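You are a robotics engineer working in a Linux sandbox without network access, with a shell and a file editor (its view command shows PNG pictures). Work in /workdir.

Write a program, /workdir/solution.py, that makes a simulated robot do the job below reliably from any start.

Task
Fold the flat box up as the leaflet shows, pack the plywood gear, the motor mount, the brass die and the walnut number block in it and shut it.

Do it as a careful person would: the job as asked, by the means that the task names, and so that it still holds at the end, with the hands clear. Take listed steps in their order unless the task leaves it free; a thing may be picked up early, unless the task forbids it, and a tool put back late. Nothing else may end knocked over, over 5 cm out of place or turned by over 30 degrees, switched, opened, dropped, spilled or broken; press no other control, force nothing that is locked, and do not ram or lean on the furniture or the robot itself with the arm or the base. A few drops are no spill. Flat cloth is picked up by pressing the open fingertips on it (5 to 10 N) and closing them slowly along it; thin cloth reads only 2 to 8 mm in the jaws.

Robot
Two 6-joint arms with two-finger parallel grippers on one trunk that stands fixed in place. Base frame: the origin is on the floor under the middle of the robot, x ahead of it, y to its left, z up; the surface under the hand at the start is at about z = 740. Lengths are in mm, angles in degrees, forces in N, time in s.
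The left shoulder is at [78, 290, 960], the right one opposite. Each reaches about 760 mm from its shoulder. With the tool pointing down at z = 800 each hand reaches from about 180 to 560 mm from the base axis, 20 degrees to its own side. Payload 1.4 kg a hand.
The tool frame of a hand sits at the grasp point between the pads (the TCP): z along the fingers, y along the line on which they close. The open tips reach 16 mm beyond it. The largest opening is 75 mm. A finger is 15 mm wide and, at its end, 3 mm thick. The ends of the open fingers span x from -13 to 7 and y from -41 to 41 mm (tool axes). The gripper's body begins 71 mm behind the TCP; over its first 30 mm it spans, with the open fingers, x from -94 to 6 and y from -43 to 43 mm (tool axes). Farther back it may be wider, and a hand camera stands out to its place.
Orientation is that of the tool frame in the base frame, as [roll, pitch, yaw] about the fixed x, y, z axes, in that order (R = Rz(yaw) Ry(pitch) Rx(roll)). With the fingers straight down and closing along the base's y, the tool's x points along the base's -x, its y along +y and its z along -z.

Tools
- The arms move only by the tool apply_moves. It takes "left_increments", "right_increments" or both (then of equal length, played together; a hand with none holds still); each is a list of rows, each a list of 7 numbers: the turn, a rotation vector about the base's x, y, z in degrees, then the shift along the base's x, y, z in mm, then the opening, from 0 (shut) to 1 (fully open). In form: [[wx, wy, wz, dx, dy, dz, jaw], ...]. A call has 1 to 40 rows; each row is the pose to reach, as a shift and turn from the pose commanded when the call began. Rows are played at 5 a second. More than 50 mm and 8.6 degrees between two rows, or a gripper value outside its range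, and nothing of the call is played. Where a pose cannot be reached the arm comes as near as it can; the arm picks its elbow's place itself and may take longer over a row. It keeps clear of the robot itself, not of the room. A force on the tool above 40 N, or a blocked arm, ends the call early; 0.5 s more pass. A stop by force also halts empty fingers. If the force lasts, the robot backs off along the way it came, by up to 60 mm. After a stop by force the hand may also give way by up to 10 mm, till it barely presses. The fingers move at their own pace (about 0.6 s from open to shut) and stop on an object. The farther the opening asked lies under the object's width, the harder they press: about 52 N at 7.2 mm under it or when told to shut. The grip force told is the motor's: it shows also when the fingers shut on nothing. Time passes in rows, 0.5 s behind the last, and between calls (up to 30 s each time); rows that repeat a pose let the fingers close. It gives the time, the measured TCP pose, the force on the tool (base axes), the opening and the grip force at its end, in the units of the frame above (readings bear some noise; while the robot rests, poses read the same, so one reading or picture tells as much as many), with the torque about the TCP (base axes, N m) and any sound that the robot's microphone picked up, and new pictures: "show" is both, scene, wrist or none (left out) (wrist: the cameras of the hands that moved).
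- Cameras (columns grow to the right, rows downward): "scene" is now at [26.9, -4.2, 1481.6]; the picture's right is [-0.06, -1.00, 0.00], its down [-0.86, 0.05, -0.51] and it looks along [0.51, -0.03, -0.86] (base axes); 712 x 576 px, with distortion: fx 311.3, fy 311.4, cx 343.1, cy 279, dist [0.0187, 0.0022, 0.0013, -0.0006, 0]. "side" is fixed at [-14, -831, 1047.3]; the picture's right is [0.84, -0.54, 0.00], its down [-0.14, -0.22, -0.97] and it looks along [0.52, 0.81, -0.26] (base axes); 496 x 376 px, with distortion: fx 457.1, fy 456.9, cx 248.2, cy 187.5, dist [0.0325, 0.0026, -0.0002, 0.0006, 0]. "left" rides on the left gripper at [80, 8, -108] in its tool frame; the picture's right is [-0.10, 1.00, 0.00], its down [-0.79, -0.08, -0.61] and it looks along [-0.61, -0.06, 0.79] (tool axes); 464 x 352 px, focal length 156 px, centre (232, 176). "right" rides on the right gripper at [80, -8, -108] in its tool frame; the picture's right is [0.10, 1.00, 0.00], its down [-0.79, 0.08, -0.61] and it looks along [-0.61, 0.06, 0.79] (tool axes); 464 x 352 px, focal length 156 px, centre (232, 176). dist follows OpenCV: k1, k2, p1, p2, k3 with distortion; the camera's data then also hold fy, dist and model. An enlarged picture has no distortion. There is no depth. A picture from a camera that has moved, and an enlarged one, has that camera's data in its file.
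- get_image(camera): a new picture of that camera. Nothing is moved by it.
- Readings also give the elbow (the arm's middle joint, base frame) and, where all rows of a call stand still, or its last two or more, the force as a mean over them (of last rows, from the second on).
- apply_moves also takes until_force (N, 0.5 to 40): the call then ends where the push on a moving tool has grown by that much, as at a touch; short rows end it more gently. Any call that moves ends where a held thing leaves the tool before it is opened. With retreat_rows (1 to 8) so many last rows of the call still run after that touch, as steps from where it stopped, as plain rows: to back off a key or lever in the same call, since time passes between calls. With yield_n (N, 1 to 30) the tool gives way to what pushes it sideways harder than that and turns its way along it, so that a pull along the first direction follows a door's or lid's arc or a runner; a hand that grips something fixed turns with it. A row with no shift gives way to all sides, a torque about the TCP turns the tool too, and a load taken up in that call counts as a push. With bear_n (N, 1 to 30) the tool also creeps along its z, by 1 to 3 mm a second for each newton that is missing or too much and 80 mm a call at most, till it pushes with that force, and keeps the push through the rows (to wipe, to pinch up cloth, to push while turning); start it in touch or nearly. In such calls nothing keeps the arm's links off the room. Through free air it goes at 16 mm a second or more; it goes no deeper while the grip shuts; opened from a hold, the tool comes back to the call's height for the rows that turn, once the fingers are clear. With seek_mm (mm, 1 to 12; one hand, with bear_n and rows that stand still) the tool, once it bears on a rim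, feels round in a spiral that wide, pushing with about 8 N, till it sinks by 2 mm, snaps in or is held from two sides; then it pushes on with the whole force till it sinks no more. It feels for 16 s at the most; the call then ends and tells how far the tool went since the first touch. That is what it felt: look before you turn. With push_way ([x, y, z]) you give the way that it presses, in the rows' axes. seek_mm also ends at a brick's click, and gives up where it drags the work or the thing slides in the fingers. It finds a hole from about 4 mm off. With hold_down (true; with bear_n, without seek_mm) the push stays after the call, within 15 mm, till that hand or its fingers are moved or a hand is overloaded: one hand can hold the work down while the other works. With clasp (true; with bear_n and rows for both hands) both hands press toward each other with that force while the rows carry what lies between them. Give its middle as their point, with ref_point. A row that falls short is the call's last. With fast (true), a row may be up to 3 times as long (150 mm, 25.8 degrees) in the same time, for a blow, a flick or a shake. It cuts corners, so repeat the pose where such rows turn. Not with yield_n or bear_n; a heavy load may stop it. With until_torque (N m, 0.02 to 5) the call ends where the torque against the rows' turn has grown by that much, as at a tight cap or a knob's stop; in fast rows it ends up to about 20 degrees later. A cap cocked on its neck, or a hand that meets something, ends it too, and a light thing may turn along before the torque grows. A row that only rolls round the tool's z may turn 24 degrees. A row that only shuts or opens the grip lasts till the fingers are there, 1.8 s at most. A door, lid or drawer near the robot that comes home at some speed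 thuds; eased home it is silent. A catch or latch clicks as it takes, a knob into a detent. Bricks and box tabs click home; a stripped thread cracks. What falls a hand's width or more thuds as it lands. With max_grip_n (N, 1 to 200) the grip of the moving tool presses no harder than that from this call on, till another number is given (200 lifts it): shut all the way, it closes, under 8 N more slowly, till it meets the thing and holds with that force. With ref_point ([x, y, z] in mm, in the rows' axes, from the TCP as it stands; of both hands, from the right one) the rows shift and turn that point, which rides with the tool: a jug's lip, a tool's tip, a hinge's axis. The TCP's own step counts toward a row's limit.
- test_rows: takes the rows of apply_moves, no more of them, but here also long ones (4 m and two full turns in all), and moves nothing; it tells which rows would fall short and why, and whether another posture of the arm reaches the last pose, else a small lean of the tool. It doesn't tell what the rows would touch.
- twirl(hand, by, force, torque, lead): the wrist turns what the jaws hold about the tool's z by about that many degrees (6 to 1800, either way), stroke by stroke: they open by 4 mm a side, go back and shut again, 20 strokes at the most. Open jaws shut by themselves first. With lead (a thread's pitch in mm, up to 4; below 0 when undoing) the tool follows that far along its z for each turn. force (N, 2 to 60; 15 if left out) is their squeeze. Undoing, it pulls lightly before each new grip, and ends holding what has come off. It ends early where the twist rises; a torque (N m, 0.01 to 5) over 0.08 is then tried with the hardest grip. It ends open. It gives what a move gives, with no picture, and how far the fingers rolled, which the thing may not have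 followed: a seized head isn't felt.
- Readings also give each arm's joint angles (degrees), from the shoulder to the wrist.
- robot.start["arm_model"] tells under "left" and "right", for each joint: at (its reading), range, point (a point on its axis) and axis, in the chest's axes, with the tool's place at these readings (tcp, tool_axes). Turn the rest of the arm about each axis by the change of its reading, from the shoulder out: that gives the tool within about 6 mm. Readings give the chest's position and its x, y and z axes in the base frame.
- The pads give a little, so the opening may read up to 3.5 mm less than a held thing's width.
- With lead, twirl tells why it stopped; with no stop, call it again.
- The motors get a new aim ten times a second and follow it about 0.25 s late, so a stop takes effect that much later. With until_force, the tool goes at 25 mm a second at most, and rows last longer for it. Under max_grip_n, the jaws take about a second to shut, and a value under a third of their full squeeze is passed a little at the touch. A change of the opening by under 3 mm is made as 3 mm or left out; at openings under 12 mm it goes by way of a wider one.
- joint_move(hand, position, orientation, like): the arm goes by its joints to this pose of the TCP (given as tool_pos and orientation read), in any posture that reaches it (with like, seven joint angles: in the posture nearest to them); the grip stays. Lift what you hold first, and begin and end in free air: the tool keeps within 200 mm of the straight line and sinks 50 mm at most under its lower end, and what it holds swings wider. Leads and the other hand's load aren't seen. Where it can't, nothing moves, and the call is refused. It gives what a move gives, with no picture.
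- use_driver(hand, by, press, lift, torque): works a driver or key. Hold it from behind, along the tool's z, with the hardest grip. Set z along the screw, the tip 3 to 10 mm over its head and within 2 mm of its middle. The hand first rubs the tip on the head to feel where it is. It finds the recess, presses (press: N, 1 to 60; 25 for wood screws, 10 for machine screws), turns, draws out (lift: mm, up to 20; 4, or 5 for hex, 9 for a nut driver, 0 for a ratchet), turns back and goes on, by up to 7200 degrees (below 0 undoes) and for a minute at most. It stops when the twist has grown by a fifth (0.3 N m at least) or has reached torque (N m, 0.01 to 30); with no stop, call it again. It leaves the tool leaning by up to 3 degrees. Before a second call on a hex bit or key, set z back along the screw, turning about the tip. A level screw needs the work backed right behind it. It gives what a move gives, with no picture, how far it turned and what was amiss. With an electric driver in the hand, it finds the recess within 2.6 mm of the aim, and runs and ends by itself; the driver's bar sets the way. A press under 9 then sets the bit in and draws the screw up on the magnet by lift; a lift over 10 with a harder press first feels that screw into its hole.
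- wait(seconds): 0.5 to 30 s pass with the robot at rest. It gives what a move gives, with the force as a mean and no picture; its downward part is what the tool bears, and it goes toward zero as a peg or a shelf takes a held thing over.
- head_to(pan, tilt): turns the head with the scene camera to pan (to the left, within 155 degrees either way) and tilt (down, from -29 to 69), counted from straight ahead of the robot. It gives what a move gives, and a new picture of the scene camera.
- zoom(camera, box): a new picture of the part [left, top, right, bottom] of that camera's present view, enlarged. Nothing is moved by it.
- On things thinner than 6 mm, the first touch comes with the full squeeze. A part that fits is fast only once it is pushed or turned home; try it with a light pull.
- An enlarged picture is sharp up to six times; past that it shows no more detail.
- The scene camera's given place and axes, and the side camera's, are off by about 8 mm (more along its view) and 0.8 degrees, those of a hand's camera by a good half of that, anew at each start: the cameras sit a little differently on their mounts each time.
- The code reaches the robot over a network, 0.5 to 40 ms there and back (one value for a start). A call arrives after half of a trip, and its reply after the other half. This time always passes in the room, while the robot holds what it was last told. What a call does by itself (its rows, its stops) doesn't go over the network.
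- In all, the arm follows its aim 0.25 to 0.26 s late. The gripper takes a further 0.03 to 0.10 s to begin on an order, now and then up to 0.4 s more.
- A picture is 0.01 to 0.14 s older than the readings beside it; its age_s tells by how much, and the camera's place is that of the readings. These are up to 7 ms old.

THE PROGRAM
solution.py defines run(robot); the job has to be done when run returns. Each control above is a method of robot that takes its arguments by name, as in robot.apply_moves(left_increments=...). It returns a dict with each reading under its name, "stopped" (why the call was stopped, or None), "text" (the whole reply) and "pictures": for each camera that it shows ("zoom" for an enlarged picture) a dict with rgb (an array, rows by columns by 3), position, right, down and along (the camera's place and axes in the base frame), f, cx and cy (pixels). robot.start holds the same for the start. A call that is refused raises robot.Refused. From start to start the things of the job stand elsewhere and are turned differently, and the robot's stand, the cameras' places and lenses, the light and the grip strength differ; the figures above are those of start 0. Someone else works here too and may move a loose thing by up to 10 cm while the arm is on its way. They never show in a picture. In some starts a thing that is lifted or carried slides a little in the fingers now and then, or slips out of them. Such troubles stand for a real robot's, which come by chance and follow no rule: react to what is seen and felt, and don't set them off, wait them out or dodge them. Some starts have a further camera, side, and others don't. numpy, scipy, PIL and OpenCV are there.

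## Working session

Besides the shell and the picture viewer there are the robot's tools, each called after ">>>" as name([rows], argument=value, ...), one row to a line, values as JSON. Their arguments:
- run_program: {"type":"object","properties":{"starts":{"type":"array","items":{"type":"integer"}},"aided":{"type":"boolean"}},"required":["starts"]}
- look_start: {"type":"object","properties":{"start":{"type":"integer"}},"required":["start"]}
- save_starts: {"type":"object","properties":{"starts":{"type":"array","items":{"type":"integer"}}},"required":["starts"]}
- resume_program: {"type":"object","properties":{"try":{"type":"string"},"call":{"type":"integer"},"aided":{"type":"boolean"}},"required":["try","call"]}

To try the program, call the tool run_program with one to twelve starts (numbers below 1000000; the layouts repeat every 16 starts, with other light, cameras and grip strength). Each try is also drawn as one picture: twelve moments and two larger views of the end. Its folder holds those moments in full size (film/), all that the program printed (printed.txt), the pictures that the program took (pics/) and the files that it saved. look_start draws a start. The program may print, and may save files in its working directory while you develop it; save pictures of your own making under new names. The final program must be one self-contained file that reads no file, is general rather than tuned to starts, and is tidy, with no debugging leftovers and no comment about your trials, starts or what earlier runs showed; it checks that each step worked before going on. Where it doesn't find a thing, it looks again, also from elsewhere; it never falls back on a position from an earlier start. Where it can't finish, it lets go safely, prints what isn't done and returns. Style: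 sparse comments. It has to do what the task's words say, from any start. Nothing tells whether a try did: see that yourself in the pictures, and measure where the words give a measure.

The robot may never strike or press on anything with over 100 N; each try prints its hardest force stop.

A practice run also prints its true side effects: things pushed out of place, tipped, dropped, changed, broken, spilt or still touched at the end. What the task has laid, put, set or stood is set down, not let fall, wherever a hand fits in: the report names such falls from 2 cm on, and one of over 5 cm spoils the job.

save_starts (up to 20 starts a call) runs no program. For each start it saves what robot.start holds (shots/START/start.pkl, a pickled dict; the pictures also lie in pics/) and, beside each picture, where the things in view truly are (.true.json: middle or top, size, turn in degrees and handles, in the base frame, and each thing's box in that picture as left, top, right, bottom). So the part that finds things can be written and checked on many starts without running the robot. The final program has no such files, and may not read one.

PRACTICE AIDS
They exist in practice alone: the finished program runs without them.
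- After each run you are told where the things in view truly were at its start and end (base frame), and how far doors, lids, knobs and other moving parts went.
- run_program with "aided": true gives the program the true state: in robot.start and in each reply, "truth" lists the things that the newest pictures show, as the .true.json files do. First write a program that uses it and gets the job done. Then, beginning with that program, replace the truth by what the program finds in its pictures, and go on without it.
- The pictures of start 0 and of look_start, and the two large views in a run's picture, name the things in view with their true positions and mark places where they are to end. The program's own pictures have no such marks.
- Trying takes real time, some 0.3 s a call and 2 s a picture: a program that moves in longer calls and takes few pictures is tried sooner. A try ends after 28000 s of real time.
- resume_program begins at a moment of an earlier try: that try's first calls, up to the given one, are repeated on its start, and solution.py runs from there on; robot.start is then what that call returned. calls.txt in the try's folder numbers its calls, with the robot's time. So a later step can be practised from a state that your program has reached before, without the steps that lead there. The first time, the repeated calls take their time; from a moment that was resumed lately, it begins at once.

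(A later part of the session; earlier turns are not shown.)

>>> run_program(starts=[122,99,96,98,100,102,104,109,111,119,105,97])

```text
start 122: the program ran to its end; ended at 1324 s after 629 calls; force stops 2, the hardest at 40 N; side effects: none; picture: runs/087_start122/film.png
truly, at the start (base frame, mm): flat box middle [323.0, -173.0, 741.0], turned 138.0 degrees; plywood gear middle [554.0, 11.0, 749.0], turned 29.0 degrees; flat box inside top [322.0, -174.0, 743.0], turned 138.0 degrees; motor mount middle [667.0, -63.0, 748.0], turned 62.0 degrees; brass die middle [580.0, -116.0, 748.0], turned 37.0 degrees; walnut number block middle [675.0, 75.0, 749.0], turned 173.0 degrees; flat box back wall middle [251.0, -253.0, 741.0], turned to -0.0 degrees (shut 90.0, open 0.0); flat box left side middle [406.0, -248.0, 741.0], turned to 0.0 degrees (shut 90.0, open 0.0); flat box left back ear middle [335.0, -327.0, 741.0], turned to 0.0 degrees (shut 90.0, open 0.0); flat box front wall middle [395.0, -93.0, 741.0], turned to -0.0 degrees (shut 90.0, open 0.0); flat box right side middle [239.0, -98.0, 741.0], turned to 0.0 degrees (shut 90.0, open 0.0); flat box right back ear middle [168.0, -178.0, 741.0], turned to 0.0 degrees (shut 90.0, open 0.0); flat box lid middle [183.0, -329.0, 741.0], turned to 0.0 degrees (shut 90.0, open 0.0); flat box left front ear middle [478.0, -168.0, 741.0], turned to -0.0 degrees (shut 90.0, open 0.0); flat box right front ear middle [311.0, -18.0, 741.0], turned to -0.0 degrees (shut 90.0, open 0.0); flat box left lid wing middle [257.0, -399.0, 741.0], turned to 0.0 degrees (shut 90.0, open 0.0)
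truly, at the end (base frame, mm): flat box middle [406.0, -28.0, 741.0], turned 172.0 degrees; plywood gear middle [374.0, 1.0, 752.0], turned 12.0 degrees; flat box inside top [406.0, -29.0, 743.0], turned 172.0 degrees; motor mount middle [366.0, -60.0, 751.0], turned -8.0 degrees; brass die middle [435.0, -76.0, 751.0], turned -2.0 degrees; walnut number block middle [446.0, -10.0, 752.0], turned 172.0 degrees; box leaflet middle [476.0, -488.0, 873.0], turned -139.0 degrees; flat box back wall middle [395.0, -110.0, 767.0], turned to 87.4 degrees (shut 90.0, open 0.0); flat box left back ear middle [453.0, -114.0, 767.0], turned to 89.4 degrees (shut 90.0, open 0.0); flat box right back ear middle [338.0, -97.0, 767.0], turned to 89.5 degrees (shut 90.0, open 0.0); carriage middle [523.0, 163.0, 754.0], turned -124.0 degrees; flat box wall top middle [417.0, 50.0, 793.0], turned to 77.7 degrees (shut 90.0, open 0.0); flat box lid middle [405.0, -35.0, 794.0], turned to 91.3 degrees (shut 90.0, open 0.0); flat box right front ear middle [361.0, 58.0, 767.0], turned to 89.6 degrees (shut 90.0, open 0.0); flat box front wall middle [418.0, 53.0, 767.0], turned to 89.6 degrees (shut 90.0, open 0.0); flat box lid flap middle [416.0, 42.0, 775.0], turned to 88.2 degrees (shut 90.0, open 0.0)
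truly, parts that move: flat box back wall turns from 90 (shut) to 0 (open) degrees: -0 at the start, -0.4 to 90.5 on the way, 87.4 at the end; flat box left side turns from 90 (shut) to 0 (open) degrees: 0 at the start, 0 to 141.9 on the way, 89.6 at the end; flat box left back ear turns from 90 (shut) to 0 (open) degrees: 0 at the start, -15.6 to 150.1 on the way, 89.4 at the end; flat box front wall turns from 90 (shut) to 0 (open) degrees: -0 at the start, -0.3 to 90.7 on the way, 89.6 at the end; flat box right side turns from 90 (shut) to 0 (open) degrees: 0 at the start, 0 to 135.9 on the way, 90 at the end; flat box right back ear turns from 90 (shut) to 0 (open) degrees: 0 at the start, -2.9 to 155.3 on the way, 89.5 at the end; flat box lid turns from 90 (shut) to 0 (open) degrees: 0 at the start, -1.2 to 92 on the way, 91.3 at the end; flat box left front ear turns from 90 (shut) to 0 (open) degrees: -0 at the start, -15.8 to 145.6 on the way, 89.6 at the end

start 99: the program ran to its end; ended at 1306 s after 611 calls; force stops 0; side effects: none; picture: runs/087_start99/film.png
truly, at the start (base frame, mm): flat box middle [339.0, -207.0, 741.0], turned 147.0 degrees; plywood gear middle [324.0, 53.0, 749.0], turned 179.0 degrees; flat box inside top [338.0, -208.0, 743.0], turned 147.0 degrees; motor mount middle [415.0, 25.0, 748.0], turned -49.0 degrees; brass die middle [557.0, -60.0, 748.0], turned -3.0 degrees; walnut number block middle [527.0, 32.0, 749.0], turned 70.0 degrees; flat box left side middle [433.0, -268.0, 741.0], turned to 0.0 degrees (shut 90.0, open 0.0); flat box front wall middle [398.0, -117.0, 741.0], turned to -0.0 degrees (shut 90.0, open 0.0); flat box back wall middle [280.0, -296.0, 741.0], turned to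 -0.0 degrees (shut 90.0, open 0.0); flat box wall top middle [414.0, -93.0, 741.0], turned to -0.0 degrees (shut 90.0, open 0.0); flat box left front ear middle [492.0, -178.0, 741.0], turned to -0.0 degrees (shut 90.0, open 0.0); flat box right side middle [245.0, -145.0, 741.0], turned to 0.0 degrees (shut 90.0, open 0.0); flat box right front ear middle [305.0, -55.0, 741.0], turned to -0.0 degrees (shut 90.0, open 0.0); flat box left back ear middle [374.0, -357.0, 741.0], turned to 0.0 degrees (shut 90.0, open 0.0); carriage middle [488.0, 127.0, 754.0], turned -124.0 degrees; flat box inner wall middle [430.0, -69.0, 741.0], turned to -0.0 degrees (shut 90.0, open 0.0)
truly, at the end (base frame, mm): flat box middle [390.0, -40.0, 741.0], turned 170.0 degrees; plywood gear middle [334.0, -678.0, 749.0], turned -149.0 degrees; flat box inside top [390.0, -42.0, 743.0], turned 170.0 degrees; motor mount middle [347.0, -69.0, 751.0], turned 79.0 degrees; brass die middle [557.0, -60.0, 748.0], turned -3.0 degrees; walnut number block middle [575.0, 82.0, 749.0], turned 58.0 degrees; flat box lid flap middle [350.0, -264.0, 896.0], turned to 68.8 degrees (shut 90.0, open 0.0); flat box left lid wing middle [438.0, -219.0, 842.0], turned to 99.8 degrees (shut 90.0, open 0.0); flat box lid middle [359.0, -215.0, 826.0], turned to 0.2 degrees (shut 90.0, open 0.0); flat box right lid wing middle [281.0, -190.0, 843.0], turned to 91.8 degrees (shut 90.0, open 0.0); box leaflet middle [529.0, -445.0, 873.0], turned -127.0 degrees; flat box back wall middle [373.0, -139.0, 758.0], turned to 41.2 degrees (shut 90.0, open 0.0); flat box left back ear middle [434.0, -129.0, 768.0], turned to 87.7 degrees (shut 90.0, open 0.0); flat box right back ear middle [319.0, -107.0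, 768.0], turned to 90.4 degrees (shut 90.0, open 0.0); flat box left side middle [476.0, -56.0, 767.0], turned to 88.7 degrees (shut 90.0, open 0.0); flat box right side middle [305.0, -25.0, 767.0], turned to 88.7 degrees (shut 90.0, open 0.0)
truly, parts that move: flat box left side turns from 90 (shut) to 0 (open) degrees: 0 at the start, 0 to 141.5 on the way, 88.7 at the end; flat box front wall turns from 90 (shut) to 0 (open) degrees: -0 at the start, -1.7 to 92.1 on the way, 89.5 at the end; flat box back wall turns from 90 (shut) to 0 (open) degrees: -0 at the start, -0.4 to 90.5 on the way, 41.2 at the end; flat box wall top turns from 90 (shut) to 0 (open) degrees: -0 at the start, -1.3 to 79.7 on the way, 79.2 at the end; flat box left front ear turns from 90 (shut) to 0 (open) degrees: -0 at the start, -11.2 to 147.2 on the way, 89.6 at the end; flat box right side turns from 90 (shut) to 0 (open) degrees: 0 at the start, 0 to 140.2 on the way, 88.7 at the end; flat box right front ear turns from 90 (shut) to 0 (open) degrees: -0 at the start, -8.3 to 147 on the way, 89.6 at the end; flat box left back ear turns from 90 (shut) to 0 (open) degrees: 0 at the start, -11.4 to 150.4 on the way, 87.7 at the end
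Not done: the parts are not all packed, because the plywood gear is not to be seen.

start 96: the program ran to its end; ended at 1392 s after 683 calls; force stops 0; side effects: none; picture: runs/087_start96/film.png
truly, at the start (base frame, mm): flat box middle [368.0, -81.0, 741.0], turned 158.0 degrees; plywood gear middle [698.0, 20.0, 749.0], turned 1.0 degrees; flat box inside top [368.0, -83.0, 743.0], turned 158.0 degrees; motor mount middle [769.0, -110.0, 748.0], turned 160.0 degrees; brass die middle [742.0, 139.0, 748.0], turned -130.0 degrees; walnut number block middle [573.0, 48.0, 749.0], turned 91.0 degrees; flat box right front ear middle [305.0, 60.0, 741.0], turned to -0.0 degrees (shut 90.0, open 0.0); flat box left back ear middle [432.0, -222.0, 741.0], turned to 0.0 degrees (shut 90.0, open 0.0); flat box back wall middle [328.0, -181.0, 741.0], turned to -0.0 degrees (shut 90.0, open 0.0); flat box left lid wing middle [383.0, -316.0, 741.0], turned to 0.0 degrees (shut 90.0, open 0.0); flat box lid middle [290.0, -275.0, 741.0], turned to 0.0 degrees (shut 90.0, open 0.0); flat box inner wall middle [430.0, 71.0, 741.0], turned to -0.0 degrees (shut 90.0, open 0.0); flat box wall top middle [419.0, 45.0, 741.0], turned to -0.0 degrees (shut 90.0, open 0.0); box leaflet middle [482.0, -419.0, 873.0], turned -145.0 degrees; flat box front wall middle [408.0, 18.0, 741.0], turned to -0.0 degrees (shut 90.0, open 0.0); flat box left side middle [472.0, -123.0, 741.0], turned to 0.0 degrees (shut 90.0, open 0.0)
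truly, at the end (base frame, mm): flat box middle [401.0, 5.0, 741.0], turned 175.0 degrees; plywood gear middle [427.0, -33.0, 752.0], turned -75.0 degrees; flat box inside top [401.0, 3.0, 743.0], turned 175.0 degrees; motor mount middle [360.0, -35.0, 751.0], turned -95.0 degrees; brass die middle [438.0, 24.0, 751.0], turned 136.0 degrees; walnut number block middle [372.0, 28.0, 752.0], turned 86.0 degrees; box leaflet middle [483.0, -420.0, 873.0], turned -145.0 degrees; flat box wall top middle [408.0, 83.0, 793.0], turned to 79.5 degrees (shut 90.0, open 0.0); flat box right front ear middle [350.0, 88.0, 767.0], turned to 89.6 degrees (shut 90.0, open 0.0); flat box front wall middle [408.0, 86.0, 767.0], turned to 89.5 degrees (shut 90.0, open 0.0); carriage middle [594.0, 233.0, 754.0], turned -124.0 degrees; flat box inner wall middle [407.0, 79.0, 769.0], turned to 99.6 degrees (shut 90.0, open 0.0); flat box lid flap middle [407.0, 75.0, 766.0], turned to 85.4 degrees (shut 90.0, open 0.0); flat box left front ear middle [465.0, 78.0, 767.0], turned to 89.6 degrees (shut 90.0, open 0.0); flat box back wall middle [394.0, -78.0, 767.0], turned to 87.7 degrees (shut 90.0, open 0.0); flat box left back ear middle [452.0, -78.0, 767.0], turned to 89.5 degrees (shut 90.0, open 0.0)
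truly, parts that move: flat box right front ear turns from 90 (shut) to 0 (open) degrees: -0 at the start, -8.1 to 146.6 on the way, 89.6 at the end; flat box left back ear turns from 90 (shut) to 0 (open) degrees: 0 at the start, -11.8 to 157.7 on the way, 89.5 at the end; flat box back wall turns from 90 (shut) to 0 (open) degrees: -0 at the start, -1.4 to 90.5 on the way, 87.7 at the end; flat box left lid wing turns from 90 (shut) to 0 (open) degrees: 0 at the start, 0 to 158 on the way, 93.6 at the end; flat box lid turns from 90 (shut) to 0 (open) degrees: 0 at the start, -1.2 to 94.7 on the way, 94.4 at the end; flat box inner wall turns from 90 (shut) to 0 (open) degrees: -0 at the start, -0 to 123.3 on the way, 99.6 at the end; flat box wall top turns from 90 (shut) to 0 (open) degrees: -0 at the start, -0.1 to 80.2 on the way, 79.5 at the end; flat box front wall turns from 90 (shut) to 0 (open) degrees: -0 at the start, -0.2 to 91.1 on the way, 89.5 at the end

start 98: the program ran to its end; ended at 1295 s after 603 calls; force stops 0; side effects: none; picture: runs/087_start98/film.png
truly, at the start (base frame, mm): flat box middle [268.0, -203.0, 741.0], turned 160.0 degrees; plywood gear middle [465.0, -12.0, 749.0], turned -94.0 degrees; flat box inside top [267.0, -205.0, 743.0], turned 160.0 degrees; motor mount middle [577.0, 38.0, 748.0], turned 51.0 degrees; brass die middle [614.0, 110.0, 748.0], turned -97.0 degrees; walnut number block middle [670.0, 26.0, 749.0], turned -101.0 degrees; flat box left side middle [373.0, -242.0, 741.0], turned to 0.0 degrees (shut 90.0, open 0.0); flat box front wall middle [305.0, -103.0, 741.0], turned to -0.0 degrees (shut 90.0, open 0.0); flat box left front ear middle [410.0, -141.0, 741.0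], turned to -0.0 degrees (shut 90.0, open 0.0); flat box back wall middle [231.0, -304.0, 741.0], turned to -0.0 degrees (shut 90.0, open 0.0); flat box left back ear middle [336.0, -342.0, 741.0], turned to 0.0 degrees (shut 90.0, open 0.0); flat box inner wall middle [325.0, -49.0, 741.0], turned to -0.0 degrees (shut 90.0, open 0.0); flat box wall top middle [315.0, -76.0, 741.0], turned to -0.0 degrees (shut 90.0, open 0.0); flat box right side middle [163.0, -164.0, 741.0], turned to 0.0 degrees (shut 90.0, open 0.0); carriage middle [523.0, 163.0, 754.0], turned -124.0 degrees; flat box right front ear middle [200.0, -64.0, 741.0], turned to -0.0 degrees (shut 90.0, open 0.0)
truly, at the end (base frame, mm): flat box middle [383.0, -77.0, 741.0], turned 158.0 degrees; plywood gear middle [403.0, -125.0, 752.0], turned 66.0 degrees; flat box inside top [382.0, -78.0, 743.0], turned 158.0 degrees; motor mount middle [358.0, -44.0, 751.0], turned 70.0 degrees; brass die middle [420.0, -78.0, 751.0], turned 164.0 degrees; walnut number block middle [334.0, -98.0, 752.0], turned -112.0 degrees; box leaflet middle [525.0, -403.0, 873.0], turned -127.0 degrees; flat box left back ear middle [408.0, -171.0, 767.0], turned to 89.4 degrees (shut 90.0, open 0.0); flat box back wall middle [352.0, -154.0, 767.0], turned to 87.4 degrees (shut 90.0, open 0.0); flat box right back ear middle [300.0, -129.0, 767.0], turned to 89.4 degrees (shut 90.0, open 0.0); carriage middle [523.0, 163.0, 754.0], turned -124.0 degrees; flat box lid middle [380.0, -84.0, 794.0], turned to 91.1 degrees (shut 90.0, open 0.0); flat box left lid wing middle [457.0, -110.0, 775.0], turned to 93.1 degrees (shut 90.0, open 0.0); flat box left side middle [463.0, -109.0, 767.0], turned to 89.5 degrees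 (shut 90.0, open 0.0); flat box right lid wing middle [305.0, -50.0, 775.0], turned to 89.2 degrees (shut 90.0, open 0.0); flat box right side middle [302.0, -45.0, 767.0], turned to 89.5 degrees (shut 90.0, open 0.0)
truly, parts that move: flat box left side turns from 90 (shut) to 0 (open) degrees: 0 at the start, 0 to 142 on the way, 89.5 at the end; flat box front wall turns from 90 (shut) to 0 (open) degrees: -0 at the start, -0.2 to 91.8 on the way, 89.5 at the end; flat box left front ear turns from 90 (shut) to 0 (open) degrees: -0 at the start, -12.1 to 147.7 on the way, 89.6 at the end; flat box back wall turns from 90 (shut) to 0 (open) degrees: -0 at the start, -0.6 to 90.5 on the way, 87.4 at the end; flat box left back ear turns from 90 (shut) to 0 (open) degrees: 0 at the start, -12.3 to 147.7 on the way, 89.4 at the end; flat box inner wall turns from 90 (shut) to 0 (open) degrees: -0 at the start, -0 to 124.8 on the way, 99.3 at the end; flat box wall top turns from 90 (shut) to 0 (open) degrees: -0 at the start, -0 to 80.5 on the way, 79.8 at the end; flat box right side turns from 90 (shut) to 0 (open) degrees: 0 at the start, 0 to 136 on the way, 89.5 at the end

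start 100: the program ran to its end; ended at 1254 s after 577 calls; force stops 0; side effects: none; picture: runs/087_start100/film.png
truly, at the start (base frame, mm): flat box middle [263.0, -170.0, 741.0], turned 140.0 degrees; plywood gear middle [624.0, -113.0, 749.0], turned 99.0 degrees; flat box inside top [262.0, -171.0, 743.0], turned 140.0 degrees; motor mount middle [544.0, 0.0, 748.0], turned -147.0 degrees; brass die middle [555.0, -229.0, 748.0], turned -13.0 degrees; walnut number block middle [715.0, -1.0, 749.0], turned 55.0 degrees; flat box right front ear middle [246.0, -16.0, 741.0], turned to -0.0 degrees (shut 90.0, open 0.0); flat box inner wall middle [368.0, -44.0, 741.0], turned to -0.0 degrees (shut 90.0, open 0.0); flat box wall top middle [350.0, -66.0, 741.0], turned to -0.0 degrees (shut 90.0, open 0.0); flat box front wall middle [332.0, -88.0, 741.0], turned to -0.0 degrees (shut 90.0, open 0.0); flat box right side middle [177.0, -98.0, 741.0], turned to -0.0 degrees (shut 90.0, open 0.0); flat box left side middle [349.0, -242.0, 741.0], turned to 0.0 degrees (shut 90.0, open 0.0); flat box back wall middle [194.0, -252.0, 741.0], turned to -0.0 degrees (shut 90.0, open 0.0); flat box left back ear middle [280.0, -324.0, 741.0], turned to 0.0 degrees (shut 90.0, open 0.0); flat box left front ear middle [418.0, -159.0, 741.0], turned to -0.0 degrees (shut 90.0, open 0.0); carriage middle [523.0, 92.0, 754.0], turned -124.0 degrees
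truly, at the end (base frame, mm): flat box middle [371.0, -150.0, 741.0], turned 177.0 degrees; plywood gear middle [350.0, -120.0, 752.0], turned 69.0 degrees; flat box inside top [371.0, -152.0, 743.0], turned 177.0 degrees; motor mount middle [403.0, -192.0, 751.0], turned -92.0 degrees; brass die middle [334.0, -184.0, 751.0], turned -104.0 degrees; walnut number block middle [418.0, -126.0, 752.0], turned -4.0 degrees; flat box back wall middle [367.0, -233.0, 767.0], turned to 87.4 degrees (shut 90.0, open 0.0); flat box left back ear middle [426.0, -231.0, 767.0], turned to 89.5 degrees (shut 90.0, open 0.0); flat box right back ear middle [310.0, -226.0, 767.0], turned to 89.4 degrees (shut 90.0, open 0.0); flat box lid middle [371.0, -157.0, 794.0], turned to 91.2 degrees (shut 90.0, open 0.0); flat box left lid wing middle [452.0, -157.0, 775.0], turned to 92.7 degrees (shut 90.0, open 0.0); flat box right lid wing middle [290.0, -150.0, 775.0], turned to 93.3 degrees (shut 90.0, open 0.0); flat box left side middle [458.0, -154.0, 767.0], turned to 89.5 degrees (shut 90.0, open 0.0); flat box right side middle [285.0, -146.0, 767.0], turned to 89.5 degrees (shut 90.0, open 0.0); box leaflet middle [538.0, -540.0, 873.0], turned -136.0 degrees; flat box wall top middle [375.0, -72.0, 793.0], turned to 80.0 degrees (shut 90.0, open 0.0)
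truly, parts that move: flat box right front ear turns from 90 (shut) to 0 (open) degrees: -0 at the start, -1.4 to 147.7 on the way, 89.6 at the end; flat box inner wall turns from 90 (shut) to 0 (open) degrees: -0 at the start, -0 to 124.6 on the way, 99.1 at the end; flat box wall top turns from 90 (shut) to 0 (open) degrees: -0 at the start, -0 to 80.6 on the way, 80 at the end; flat box front wall turns from 90 (shut) to 0 (open) degrees: -0 at the start, -0.2 to 94.8 on the way, 89.5 at the end; flat box right side turns from 90 (shut) to 0 (open) degrees: -0 at the start, -0 to 135 on the way, 89.5 at the end; flat box left side turns from 90 (shut) to 0 (open) degrees: 0 at the start, 0 to 141.9 on the way, 89.5 at the end; flat box back wall turns from 90 (shut) to 0 (open) degrees: -0 at the start, -0.1 to 90.5 on the way, 87.4 at the end; flat box left back ear turns from 90 (shut) to 0 (open) degrees: 0 at the start, -12.2 to 157.3 on the way, 89.5 at the end

start 102: the program ran to its end; ended at 1315 s after 621 calls; force stops 0; side effects: none; picture: runs/087_start102/film.png
truly, at the start (base frame, mm): flat box middle [341.0, -128.0, 741.0], turned 126.0 degrees; plywood gear middle [436.0, 114.0, 749.0], turned -122.0 degrees; flat box inside top [340.0, -129.0, 743.0], turned 126.0 degrees; motor mount middle [688.0, 167.0, 748.0], turned 15.0 degrees; brass die middle [526.0, 166.0, 748.0], turned 120.0 degrees; walnut number block middle [611.0, 50.0, 749.0], turned 145.0 degrees; flat box back wall middle [254.0, -191.0, 741.0], turned to -0.0 degrees (shut 90.0, open 0.0); flat box right side middle [276.0, -37.0, 741.0], turned to 0.0 degrees (shut 90.0, open 0.0); flat box right back ear middle [190.0, -99.0, 741.0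], turned to 0.0 degrees (shut 90.0, open 0.0); flat box left side middle [407.0, -220.0, 741.0], turned to 0.0 degrees (shut 90.0, open 0.0); flat box front wall middle [429.0, -66.0, 741.0], turned to -0.0 degrees (shut 90.0, open 0.0); flat box left back ear middle [320.0, -281.0, 741.0], turned to 0.0 degrees (shut 90.0, open 0.0); flat box right front ear middle [364.0, 25.0, 741.0], turned to -0.0 degrees (shut 90.0, open 0.0); flat box wall top middle [452.0, -49.0, 741.0], turned to -0.0 degrees (shut 90.0, open 0.0); flat box lid middle [171.0, -250.0, 741.0], turned to 0.0 degrees (shut 90.0, open 0.0); flat box left front ear middle [494.0, -157.0, 741.0], turned to -0.0 degrees (shut 90.0, open 0.0)
truly, at the end (base frame, mm): flat box middle [408.0, 7.0, 741.0], turned 164.0 degrees; plywood gear middle [381.0, 42.0, 752.0], turned 88.0 degrees; flat box inside top [407.0, 5.0, 743.0], turned 164.0 degrees; motor mount middle [431.0, -39.0, 751.0], turned -106.0 degrees; brass die middle [447.0, 23.0, 751.0], turned 124.0 degrees; walnut number block middle [369.0, -17.0, 752.0], turned 166.0 degrees; box leaflet middle [551.0, -376.0, 873.0], turned -138.0 degrees; flat box wall top middle [429.0, 83.0, 793.0], turned to 79.0 degrees (shut 90.0, open 0.0); flat box right front ear middle [374.0, 98.0, 767.0], turned to 89.6 degrees (shut 90.0, open 0.0); flat box left back ear middle [442.0, -84.0, 767.0], turned to 90.3 degrees (shut 90.0, open 0.0); flat box back wall middle [385.0, -72.0, 767.0], turned to 87.5 degrees (shut 90.0, open 0.0); flat box front wall middle [430.0, 86.0, 767.0], turned to 89.6 degrees (shut 90.0, open 0.0); carriage middle [594.0, 233.0, 754.0], turned -124.0 degrees; flat box lid flap middle [427.0, 75.0, 774.0], turned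 to 88.1 degrees (shut 90.0, open 0.0); flat box inner wall middle [428.0, 79.0, 769.0], turned to 100.1 degrees (shut 90.0, open 0.0); flat box right back ear middle [331.0, -52.0, 767.0], turned to 90.2 degrees (shut 90.0, open 0.0)
truly, parts that move: flat box back wall turns from 90 (shut) to 0 (open) degrees: -0 at the start, -0.9 to 90.5 on the way, 87.5 at the end; flat box right side turns from 90 (shut) to 0 (open) degrees: 0 at the start, 0 to 140 on the way, 89.6 at the end; flat box right back ear turns from 90 (shut) to 0 (open) degrees: 0 at the start, -11.1 to 156.2 on the way, 90.2 at the end; flat box left side turns from 90 (shut) to 0 (open) degrees: 0 at the start, 0 to 140.7 on the way, 89.8 at the end; flat box front wall turns from 90 (shut) to 0 (open) degrees: -0 at the start, -0.3 to 92 on the way, 89.6 at the end; flat box left back ear turns from 90 (shut) to 0 (open) degrees: 0 at the start, -9.7 to 158.9 on the way, 90.3 at the end; flat box right front ear turns from 90 (shut) to 0 (open) degrees: -0 at the start, -11.1 to 148.2 on the way, 89.6 at the end; flat box wall top turns from 90 (shut) to 0 (open) degrees: -0 at the start, -0.1 to 80.4 on the way, 79 at the end

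start 104: the program ran to its end; ended at 1482 s after 721 calls; force stops 0; side effects: none; picture: runs/087_start104/film.png
truly, at the start (base frame, mm): flat box middle [261.0, 62.0, 741.0], turned -172.0 degrees; plywood gear middle [343.0, 376.0, 749.0], turned -27.0 degrees; flat box inside top [262.0, 61.0, 743.0], turned -172.0 degrees; motor mount middle [551.0, 526.0, 748.0], turned 84.0 degrees; brass die middle [356.0, 568.0, 748.0], turned -124.0 degrees; walnut number block middle [534.0, 392.0, 749.0], turned -13.0 degrees; flat box back wall middle [276.0, -44.0, 741.0], turned to -0.0 degrees (shut 90.0, open 0.0); carriage middle [255.0, 485.0, 754.0], turned -79.0 degrees; flat box right back ear middle [165.0, -59.0, 741.0], turned to 0.0 degrees (shut 90.0, open 0.0); flat box left back ear middle [387.0, -28.0, 741.0], turned to 0.0 degrees (shut 90.0, open 0.0); flat box right side middle [150.0, 47.0, 741.0], turned to -0.0 degrees (shut 90.0, open 0.0); flat box left side middle [372.0, 77.0, 741.0], turned to 0.0 degrees (shut 90.0, open 0.0); flat box lid middle [290.0, -145.0, 741.0], turned to 0.0 degrees (shut 90.0, open 0.0); flat box inner wall middle [239.0, 225.0, 741.0], turned to -0.0 degrees (shut 90.0, open 0.0); flat box front wall middle [247.0, 169.0, 741.0], turned to -0.0 degrees (shut 90.0, open 0.0); flat box right lid wing middle [189.0, -162.0, 741.0], turned to 0.0 degrees (shut 90.0, open 0.0)
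truly, at the end (base frame, mm): flat box middle [382.0, -45.0, 741.0], turned 170.0 degrees; plywood gear middle [350.0, -18.0, 752.0], turned -119.0 degrees; flat box inside top [382.0, -47.0, 743.0], turned 170.0 degrees; brass die middle [417.0, -32.0, 751.0], turned 113.0 degrees; walnut number block middle [411.0, -93.0, 752.0], turned -12.0 degrees; guide rod middle [445.0, -530.0, 809.0], turned -90.0 degrees; flat box left back ear middle [425.0, -133.0, 767.0], turned to 89.4 degrees (shut 90.0, open 0.0); flat box back wall middle [368.0, -126.0, 767.0], turned to 87.5 degrees (shut 90.0, open 0.0); carriage middle [255.0, 485.0, 754.0], turned -79.0 degrees; flat box right back ear middle [311.0, -112.0, 767.0], turned to 89.4 degrees (shut 90.0, open 0.0); lead screw middle [445.0, -585.0, 816.0], turned -90.0 degrees; flat box lid middle [381.0, -52.0, 792.0], turned to 92.8 degrees (shut 90.0, open 0.0); flat box left lid wing middle [461.0, -64.0, 772.0], turned to 93.2 degrees (shut 90.0, open 0.0); flat box wall top middle [397.0, 32.0, 793.0], turned to 78.7 degrees (shut 90.0, open 0.0); flat box left side middle [468.0, -61.0, 767.0], turned to 89.7 degrees (shut 90.0, open 0.0); guide rod middle [445.0, -640.0, 809.0], turned -90.0 degrees
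truly, parts that move: flat box back wall turns from 90 (shut) to 0 (open) degrees: -0 at the start, -0.7 to 90.5 on the way, 87.5 at the end; flat box right back ear turns from 90 (shut) to 0 (open) degrees: 0 at the start, -0.8 to 153 on the way, 89.4 at the end; flat box left back ear turns from 90 (shut) to 0 (open) degrees: 0 at the start, -1.4 to 145 on the way, 89.4 at the end; flat box right side turns from 90 (shut) to 0 (open) degrees: -0 at the start, -0 to 134.6 on the way, 89.7 at the end; flat box left side turns from 90 (shut) to 0 (open) degrees: 0 at the start, 0 to 134.4 on the way, 89.7 at the end; flat box lid turns from 90 (shut) to 0 (open) degrees: 0 at the start, -0.9 to 94 on the way, 92.8 at the end; flat box inner wall turns from 90 (shut) to 0 (open) degrees: -0 at the start, -0 to 122.7 on the way, 100.3 at the end; flat box front wall turns from 90 (shut) to 0 (open) degrees: -0 at the start, -0.3 to 91.4 on the way, 89.6 at the end

start 109: the program ran to its end; ended at 1182 s after 562 calls; force stops 0; side effects: none; picture: runs/087_start109/film.png
truly, at the start (base frame, mm): flat box middle [333.0, -137.0, 741.0], turned 116.0 degrees; plywood gear middle [600.0, -73.0, 749.0], turned 159.0 degrees; flat box inside top [331.0, -138.0, 743.0], turned 116.0 degrees; motor mount middle [658.0, 96.0, 748.0], turned -154.0 degrees; brass die middle [707.0, -123.0, 748.0], turned -127.0 degrees; walnut number block middle [432.0, 135.0, 749.0], turned 156.0 degrees; flat box left side middle [382.0, -238.0, 741.0], turned to 0.0 degrees (shut 90.0, open 0.0); flat box front wall middle [429.0, -90.0, 741.0], turned to -0.0 degrees (shut 90.0, open 0.0); flat box back wall middle [237.0, -184.0, 741.0], turned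 to -0.0 degrees (shut 90.0, open 0.0); flat box left front ear middle [479.0, -190.0, 741.0], turned to -0.0 degrees (shut 90.0, open 0.0); flat box wall top middle [455.0, -77.0, 741.0], turned to -0.0 degrees (shut 90.0, open 0.0); flat box right side middle [284.0, -36.0, 741.0], turned to 0.0 degrees (shut 90.0, open 0.0); flat box left back ear middle [286.0, -284.0, 741.0], turned to 0.0 degrees (shut 90.0, open 0.0); flat box inner wall middle [481.0, -65.0, 741.0], turned to -0.0 degrees (shut 90.0, open 0.0); flat box right front ear middle [380.0, 11.0, 741.0], turned to -0.0 degrees (shut 90.0, open 0.0); flat box right back ear middle [188.0, -83.0, 741.0], turned to 0.0 degrees (shut 90.0, open 0.0)
truly, at the end (base frame, mm): flat box middle [381.0, -20.0, 741.0], turned 167.0 degrees; plywood gear middle [337.0, -47.0, 752.0], turned 135.0 degrees; flat box inside top [380.0, -22.0, 743.0], turned 167.0 degrees; motor mount middle [418.0, -10.0, 751.0], turned 76.0 degrees; brass die middle [407.0, -73.0, 751.0], turned -137.0 degrees; walnut number block middle [349.0, 6.0, 752.0], turned 165.0 degrees; box leaflet middle [504.0, -398.0, 873.0], turned -141.0 degrees; flat box left back ear middle [419.0, -110.0, 767.0], turned to 89.4 degrees (shut 90.0, open 0.0); flat box back wall middle [362.0, -101.0, 767.0], turned to 87.4 degrees (shut 90.0, open 0.0); flat box wall top middle [398.0, 56.0, 793.0], turned to 79.2 degrees (shut 90.0, open 0.0); flat box right back ear middle [306.0, -83.0, 767.0], turned to 89.6 degrees (shut 90.0, open 0.0); carriage middle [594.0, 233.0, 754.0], turned -124.0 degrees; flat box right front ear middle [343.0, 69.0, 767.0], turned to 89.6 degrees (shut 90.0, open 0.0); flat box front wall middle [399.0, 60.0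, 767.0], turned to 89.5 degrees (shut 90.0, open 0.0); flat box lid flap middle [397.0, 48.0, 775.0], turned to 88.2 degrees (shut 90.0, open 0.0); flat box inner wall middle [398.0, 53.0, 769.0], turned to 99.8 degrees (shut 90.0, open 0.0)
truly, parts that move: flat box left side turns from 90 (shut) to 0 (open) degrees: 0 at the start, 0 to 140.7 on the way, 89.5 at the end; flat box front wall turns from 90 (shut) to 0 (open) degrees: -0 at the start, -0.4 to 91.8 on the way, 89.5 at the end; flat box back wall turns from 90 (shut) to 0 (open) degrees: -0 at the start, -0.9 to 90.5 on the way, 87.4 at the end; flat box left front ear turns from 90 (shut) to 0 (open) degrees: -0 at the start, -9.3 to 145.4 on the way, 89.6 at the end; flat box wall top turns from 90 (shut) to 0 (open) degrees: -0 at the start, -0.1 to 79.9 on the way, 79.2 at the end; flat box right side turns from 90 (shut) to 0 (open) degrees: 0 at the start, 0 to 140.7 on the way, 89.5 at the end; flat box left back ear turns from 90 (shut) to 0 (open) degrees: 0 at the start, -9.6 to 146.2 on the way, 89.4 at the end; flat box inner wall turns from 90 (shut) to 0 (open) degrees: -0 at the start, -0.6 to 123.4 on the way, 99.8 at the end

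start 111: the program ran to its end; ended at 1237 s after 579 calls; force stops 0; side effects: none; picture: runs/087_start111/film.png
truly, at the start (base frame, mm): flat box middle [345.0, -180.0, 741.0], turned 112.0 degrees; plywood gear middle [511.0, 93.0, 749.0], turned -29.0 degrees; flat box inside top [344.0, -181.0, 743.0], turned 112.0 degrees; motor mount middle [609.0, -89.0, 748.0], turned 149.0 degrees; brass die middle [656.0, -37.0, 748.0], turned 114.0 degrees; walnut number block middle [710.0, 95.0, 749.0], turned 30.0 degrees; flat box front wall middle [445.0, -140.0, 741.0], turned to -0.0 degrees (shut 90.0, open 0.0); flat box right side middle [303.0, -76.0, 741.0], turned to 0.0 degrees (shut 90.0, open 0.0); flat box back wall middle [246.0, -220.0, 741.0], turned to -0.0 degrees (shut 90.0, open 0.0); flat box left side middle [387.0, -284.0, 741.0], turned to 0.0 degrees (shut 90.0, open 0.0); flat box wall top middle [471.0, -129.0, 741.0], turned to -0.0 degrees (shut 90.0, open 0.0); flat box right front ear middle [403.0, -36.0, 741.0], turned to -0.0 degrees (shut 90.0, open 0.0); flat box left front ear middle [487.0, -244.0, 741.0], turned to -0.0 degrees (shut 90.0, open 0.0); flat box inner wall middle [498.0, -118.0, 741.0], turned to -0.0 degrees (shut 90.0, open 0.0); flat box right back ear middle [204.0, -116.0, 741.0], turned to 0.0 degrees (shut 90.0, open 0.0); flat box left back ear middle [288.0, -324.0, 741.0], turned to 0.0 degrees (shut 90.0, open 0.0)
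truly, at the end (base frame, mm): flat box middle [421.0, -70.0, 741.0], turned 166.0 degrees; plywood gear middle [392.0, -44.0, 752.0], turned -28.0 degrees; flat box inside top [421.0, -72.0, 743.0], turned 166.0 degrees; motor mount middle [445.0, -111.0, 751.0], turned 75.0 degrees; brass die middle [461.0, -50.0, 751.0], turned 55.0 degrees; walnut number block middle [376.0, -103.0, 752.0], turned -15.0 degrees; box leaflet middle [541.0, -462.0, 873.0], turned -139.0 degrees; flat box back wall middle [402.0, -150.0, 767.0], turned to 87.4 degrees (shut 90.0, open 0.0); flat box left back ear middle [459.0, -160.0, 767.0], turned to 89.4 degrees (shut 90.0, open 0.0); flat box right back ear middle [346.0, -132.0, 767.0], turned to 90.6 degrees (shut 90.0, open 0.0); flat box lid middle [420.0, -77.0, 796.0], turned to 90.1 degrees (shut 90.0, open 0.0); flat box left lid wing middle [499.0, -92.0, 776.0], turned to 93.3 degrees (shut 90.0, open 0.0); flat box right lid wing middle [342.0, -54.0, 776.0], turned to 93.7 degrees (shut 90.0, open 0.0); flat box left side middle [506.0, -91.0, 767.0], turned to 89.5 degrees (shut 90.0, open 0.0); flat box right side middle [337.0, -49.0, 767.0], turned to 89.8 degrees (shut 90.0, open 0.0); carriage middle [594.0, 163.0, 754.0], turned -124.0 degrees
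truly, parts that move: flat box front wall turns from 90 (shut) to 0 (open) degrees: -0 at the start, -0.2 to 90.9 on the way, 89.5 at the end; flat box right side turns from 90 (shut) to 0 (open) degrees: 0 at the start, 0 to 141.9 on the way, 89.8 at the end; flat box back wall turns from 90 (shut) to 0 (open) degrees: -0 at the start, -1.5 to 90.6 on the way, 87.4 at the end; flat box left side turns from 90 (shut) to 0 (open) degrees: 0 at the start, 0 to 141.4 on the way, 89.5 at the end; flat box wall top turns from 90 (shut) to 0 (open) degrees: -0 at the start, -0.1 to 80.5 on the way, 79.7 at the end; flat box right front ear turns from 90 (shut) to 0 (open) degrees: -0 at the start, -12 to 144.3 on the way, 89.6 at the end; flat box left front ear turns from 90 (shut) to 0 (open) degrees: -0 at the start, -10.8 to 148.2 on the way, 89.6 at the end; flat box inner wall turns from 90 (shut) to 0 (open) degrees: -0 at the start, -0 to 125.1 on the way, 99.4 at the end

start 119: the program ran to its end; ended at 1226 s after 567 calls; force stops 0; side effects: none; picture: runs/087_start119/film.png
truly, at the start (base frame, mm): flat box middle [292.0, -309.0, 741.0], turned 115.0 degrees; plywood gear middle [701.0, -64.0, 749.0], turned 42.0 degrees; flat box inside top [290.0, -310.0, 743.0], turned 115.0 degrees; motor mount middle [635.0, -3.0, 748.0], turned 148.0 degrees; brass die middle [562.0, -194.0, 748.0], turned 100.0 degrees; walnut number block middle [604.0, -102.0, 749.0], turned -57.0 degrees; flat box right side middle [245.0, -207.0, 741.0], turned to 0.0 degrees (shut 90.0, open 0.0); flat box front wall middle [389.0, -264.0, 741.0], turned to -0.0 degrees (shut 90.0, open 0.0); flat box right front ear middle [342.0, -163.0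, 741.0], turned to -0.0 degrees (shut 90.0, open 0.0); flat box wall top middle [415.0, -252.0, 741.0], turned to -0.0 degrees (shut 90.0, open 0.0); flat box back wall middle [194.0, -354.0, 741.0], turned to -0.0 degrees (shut 90.0, open 0.0); flat box right back ear middle [148.0, -252.0, 741.0], turned to 0.0 degrees (shut 90.0, open 0.0); flat box left side middle [338.0, -411.0, 741.0], turned to 0.0 degrees (shut 90.0, open 0.0); flat box inner wall middle [441.0, -241.0, 741.0], turned to -0.0 degrees (shut 90.0, open 0.0); flat box left front ear middle [436.0, -366.0, 741.0], turned to -0.0 degrees (shut 90.0, open 0.0); flat box left back ear middle [241.0, -456.0, 741.0], turned to 0.0 degrees (shut 90.0, open 0.0)
truly, at the end (base frame, mm): flat box middle [374.0, -169.0, 741.0], turned 178.0 degrees; plywood gear middle [345.0, -214.0, 752.0], turned -88.0 degrees; flat box inside top [374.0, -171.0, 743.0], turned 178.0 degrees; motor mount middle [404.0, -145.0, 751.0], turned 178.0 degrees; brass die middle [410.0, -203.0, 751.0], turned -76.0 degrees; walnut number block middle [342.0, -151.0, 752.0], turned -92.0 degrees; flat box back wall middle [372.0, -252.0, 767.0], turned to 87.4 degrees (shut 90.0, open 0.0); flat box left back ear middle [430.0, -250.0, 767.0], turned to 89.4 degrees (shut 90.0, open 0.0); flat box right back ear middle [314.0, -246.0, 767.0], turned to 89.4 degrees (shut 90.0, open 0.0); flat box lid middle [374.0, -177.0, 794.0], turned to 91.1 degrees (shut 90.0, open 0.0); flat box right lid wing middle [295.0, -171.0, 775.0], turned to 97.2 degrees (shut 90.0, open 0.0); flat box left lid wing middle [456.0, -175.0, 775.0], turned to 90.8 degrees (shut 90.0, open 0.0); flat box left side middle [461.0, -172.0, 767.0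], turned to 89.5 degrees (shut 90.0, open 0.0); flat box right side middle [287.0, -167.0, 767.0], turned to 89.5 degrees (shut 90.0, open 0.0); box leaflet middle [593.0, -465.0, 873.0], turned -144.0 degrees; flat box wall top middle [376.0, -91.0, 793.0], turned to 78.6 degrees (shut 90.0, open 0.0)
truly, parts that move: flat box right side turns from 90 (shut) to 0 (open) degrees: 0 at the start, 0 to 134.5 on the way, 89.5 at the end; flat box front wall turns from 90 (shut) to 0 (open) degrees: -0 at the start, -0.3 to 92.6 on the way, 89.6 at the end; flat box right front ear turns from 90 (shut) to 0 (open) degrees: -0 at the start, -0.5 to 146.3 on the way, 89.6 at the end; flat box wall top turns from 90 (shut) to 0 (open) degrees: -0 at the start, -0 to 79.8 on the way, 78.6 at the end; flat box back wall turns from 90 (shut) to 0 (open) degrees: -0 at the start, -0.3 to 90.5 on the way, 87.4 at the end; flat box right back ear turns from 90 (shut) to 0 (open) degrees: 0 at the start, -0.5 to 156.5 on the way, 89.4 at the end; flat box left side turns from 90 (shut) to 0 (open) degrees: 0 at the start, 0 to 140.9 on the way, 89.5 at the end; flat box inner wall turns from 90 (shut) to 0 (open) degrees: -0 at the start, -0 to 123 on the way, 100.5 at the end

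start 105: the program ran to its end; ended at 1958 s after 924 calls; force stops 0; side effects: none; picture: runs/087_start105/film.png
truly, at the start (base frame, mm): flat box middle [325.0, -293.0, 741.0], turned 150.0 degrees; plywood gear middle [581.0, -71.0, 749.0], turned -157.0 degrees; flat box inside top [324.0, -294.0, 743.0], turned 150.0 degrees; motor mount middle [381.0, 7.0, 748.0], turned 97.0 degrees; brass die middle [502.0, -111.0, 748.0], turned -49.0 degrees; walnut number block middle [472.0, -35.0, 749.0], turned 153.0 degrees; flat box left side middle [422.0, -348.0, 741.0], turned to 0.0 degrees (shut 90.0, open 0.0); flat box back wall middle [272.0, -386.0, 741.0], turned to -0.0 degrees (shut 90.0, open 0.0); flat box front wall middle [378.0, -199.0, 741.0], turned to -0.0 degrees (shut 90.0, open 0.0); flat box right side middle [227.0, -237.0, 741.0], turned to 0.0 degrees (shut 90.0, open 0.0); flat box left back ear middle [370.0, -441.0, 741.0], turned to 0.0 degrees (shut 90.0, open 0.0); flat box wall top middle [392.0, -174.0, 741.0], turned to -0.0 degrees (shut 90.0, open 0.0); flat box left front ear middle [475.0, -254.0, 741.0], turned to -0.0 degrees (shut 90.0, open 0.0); flat box right front ear middle [280.0, -144.0, 741.0], turned to -0.0 degrees (shut 90.0, open 0.0); flat box right back ear middle [175.0, -330.0, 741.0], turned to 0.0 degrees (shut 90.0, open 0.0); flat box inner wall middle [406.0, -150.0, 741.0], turned to -0.0 degrees (shut 90.0, open 0.0)
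truly, at the end (base frame, mm): flat box middle [416.0, -70.0, 741.0], turned 179.0 degrees; plywood gear middle [449.0, -99.0, 752.0], turned 155.0 degrees; flat box inside top [416.0, -72.0, 743.0], turned 179.0 degrees; motor mount middle [448.0, -46.0, 751.0], turned 89.0 degrees; brass die middle [376.0, -110.0, 751.0], turned -129.0 degrees; walnut number block middle [378.0, -42.0, 752.0], turned 180.0 degrees; flat box lid flap middle [415.0, -123.0, 942.0], turned to 34.2 degrees (shut 90.0, open 0.0); flat box lid middle [415.0, -161.0, 855.0], turned to 53.9 degrees (shut 90.0, open 0.0); flat box right lid wing middle [332.0, -141.0, 853.0], turned to 87.7 degrees (shut 90.0, open 0.0); flat box left lid wing middle [498.0, -142.0, 853.0], turned to 87.7 degrees (shut 90.0, open 0.0); flat box back wall middle [415.0, -167.0, 762.0], turned to 52.5 degrees (shut 90.0, open 0.0); box leaflet middle [530.0, -495.0, 873.0], turned -122.0 degrees; flat box right back ear middle [357.0, -149.0, 768.0], turned to 88.1 degrees (shut 90.0, open 0.0); flat box left back ear middle [474.0, -150.0, 768.0], turned to 88.6 degrees (shut 90.0, open 0.0); flat box right side middle [329.0, -69.0, 767.0], turned to 88.7 degrees (shut 90.0, open 0.0); flat box left side middle [503.0, -71.0, 767.0], turned to 88.8 degrees (shut 90.0, open 0.0)
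truly, parts that move: flat box left side turns from 90 (shut) to 0 (open) degrees: 0 at the start, 0 to 141.9 on the way, 88.8 at the end; flat box back wall turns from 90 (shut) to 0 (open) degrees: -0 at the start, -0.4 to 90.5 on the way, 52.5 at the end; flat box front wall turns from 90 (shut) to 0 (open) degrees: -0 at the start, -2.5 to 90.6 on the way, 89.6 at the end; flat box right side turns from 90 (shut) to 0 (open) degrees: 0 at the start, 0 to 140.6 on the way, 88.7 at the end; flat box left back ear turns from 90 (shut) to 0 (open) degrees: 0 at the start, -12.2 to 161.7 on the way, 88.6 at the end; flat box wall top turns from 90 (shut) to 0 (open) degrees: -0 at the start, -3.1 to 80.5 on the way, 78.4 at the end; flat box left front ear turns from 90 (shut) to 0 (open) degrees: -0 at the start, -12 to 146.9 on the way, 89.6 at the end; flat box right front ear turns from 90 (shut) to 0 (open) degrees: -0 at the start, -9.1 to 149.5 on the way, 89.6 at the end
Not done: the box is not shut, because the lid does not come right.

start 97: the program ran to its end; ended at 1165 s after 524 calls; force stops 0; side effects: none; picture: runs/087_start97/film.png
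truly, at the start (base frame, mm): flat box middle [308.0, 12.0, 741.0], turned 148.0 degrees; plywood gear middle [253.0, 311.0, 749.0], turned 123.0 degrees; flat box inside top [307.0, 10.0, 743.0], turned 148.0 degrees; motor mount middle [359.0, 331.0, 748.0], turned 83.0 degrees; brass die middle [296.0, 526.0, 748.0], turned 19.0 degrees; walnut number block middle [382.0, 502.0, 749.0], turned 118.0 degrees; flat box back wall middle [251.0, -79.0, 741.0], turned to -0.0 degrees (shut 90.0, open 0.0); flat box right side middle [213.0, 71.0, 741.0], turned to 0.0 degrees (shut 90.0, open 0.0); flat box right back ear middle [156.0, -19.0, 741.0], turned to 0.0 degrees (shut 90.0, open 0.0); flat box front wall middle [365.0, 102.0, 741.0], turned to -0.0 degrees (shut 90.0, open 0.0); flat box left side middle [403.0, -48.0, 741.0], turned to -0.0 degrees (shut 90.0, open 0.0); flat box left back ear middle [346.0, -138.0, 741.0], turned to 0.0 degrees (shut 90.0, open 0.0); carriage middle [255.0, 435.0, 754.0], turned -79.0 degrees; flat box right front ear middle [270.0, 162.0, 741.0], turned to -0.0 degrees (shut 90.0, open 0.0); flat box wall top middle [380.0, 127.0, 741.0], turned to -0.0 degrees (shut 90.0, open 0.0); flat box lid middle [196.0, -166.0, 741.0], turned to -0.0 degrees (shut 90.0, open 0.0)
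truly, at the end (base frame, mm): flat box middle [349.0, -64.0, 741.0], turned 175.0 degrees; plywood gear middle [306.0, -42.0, 752.0], turned 50.0 degrees; flat box inside top [349.0, -66.0, 743.0], turned 175.0 degrees; motor mount middle [378.0, -49.0, 751.0], turned -7.0 degrees; brass die middle [311.0, -103.0, 751.0], turned -134.0 degrees; walnut number block middle [379.0, -108.0, 752.0], turned -96.0 degrees; carriage middle [255.0, 435.0, 754.0], turned -79.0 degrees; flat box left back ear middle [399.0, -147.0, 767.0], turned to 89.4 degrees (shut 90.0, open 0.0); flat box back wall middle [341.0, -146.0, 767.0], turned to 87.4 degrees (shut 90.0, open 0.0); flat box right back ear middle [284.0, -137.0, 767.0], turned to 89.4 degrees (shut 90.0, open 0.0); guide rod middle [445.0, -580.0, 809.0], turned -90.0 degrees; flat box lid middle [348.0, -71.0, 794.0], turned to 91.1 degrees (shut 90.0, open 0.0); flat box left lid wing middle [429.0, -75.0, 775.0], turned to 93.0 degrees (shut 90.0, open 0.0); flat box left side middle [435.0, -72.0, 767.0], turned to 89.5 degrees (shut 90.0, open 0.0); flat box right lid wing middle [268.0, -60.0, 775.0], turned to 93.8 degrees (shut 90.0, open 0.0); lead screw middle [445.0, -635.0, 816.0], turned -90.0 degrees
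truly, parts that move: flat box back wall turns from 90 (shut) to 0 (open) degrees: -0 at the start, -0.5 to 90.5 on the way, 87.4 at the end; flat box right side turns from 90 (shut) to 0 (open) degrees: 0 at the start, 0 to 136.1 on the way, 89.5 at the end; flat box right back ear turns from 90 (shut) to 0 (open) degrees: 0 at the start, -3.3 to 154.2 on the way, 89.4 at the end; flat box front wall turns from 90 (shut) to 0 (open) degrees: -0 at the start, -0.2 to 93.1 on the way, 89.6 at the end; flat box left side turns from 90 (shut) to 0 (open) degrees: -0 at the start, -0 to 141.9 on the way, 89.5 at the end; flat box left back ear turns from 90 (shut) to 0 (open) degrees: 0 at the start, -12.2 to 152.7 on the way, 89.4 at the end; flat box right front ear turns from 90 (shut) to 0 (open) degrees: -0 at the start, -3.3 to 148.8 on the way, 89.6 at the end; flat box wall top turns from 90 (shut) to 0 (open) degrees: -0 at the start, -0.1 to 79.7 on the way, 78.4 at the end
```

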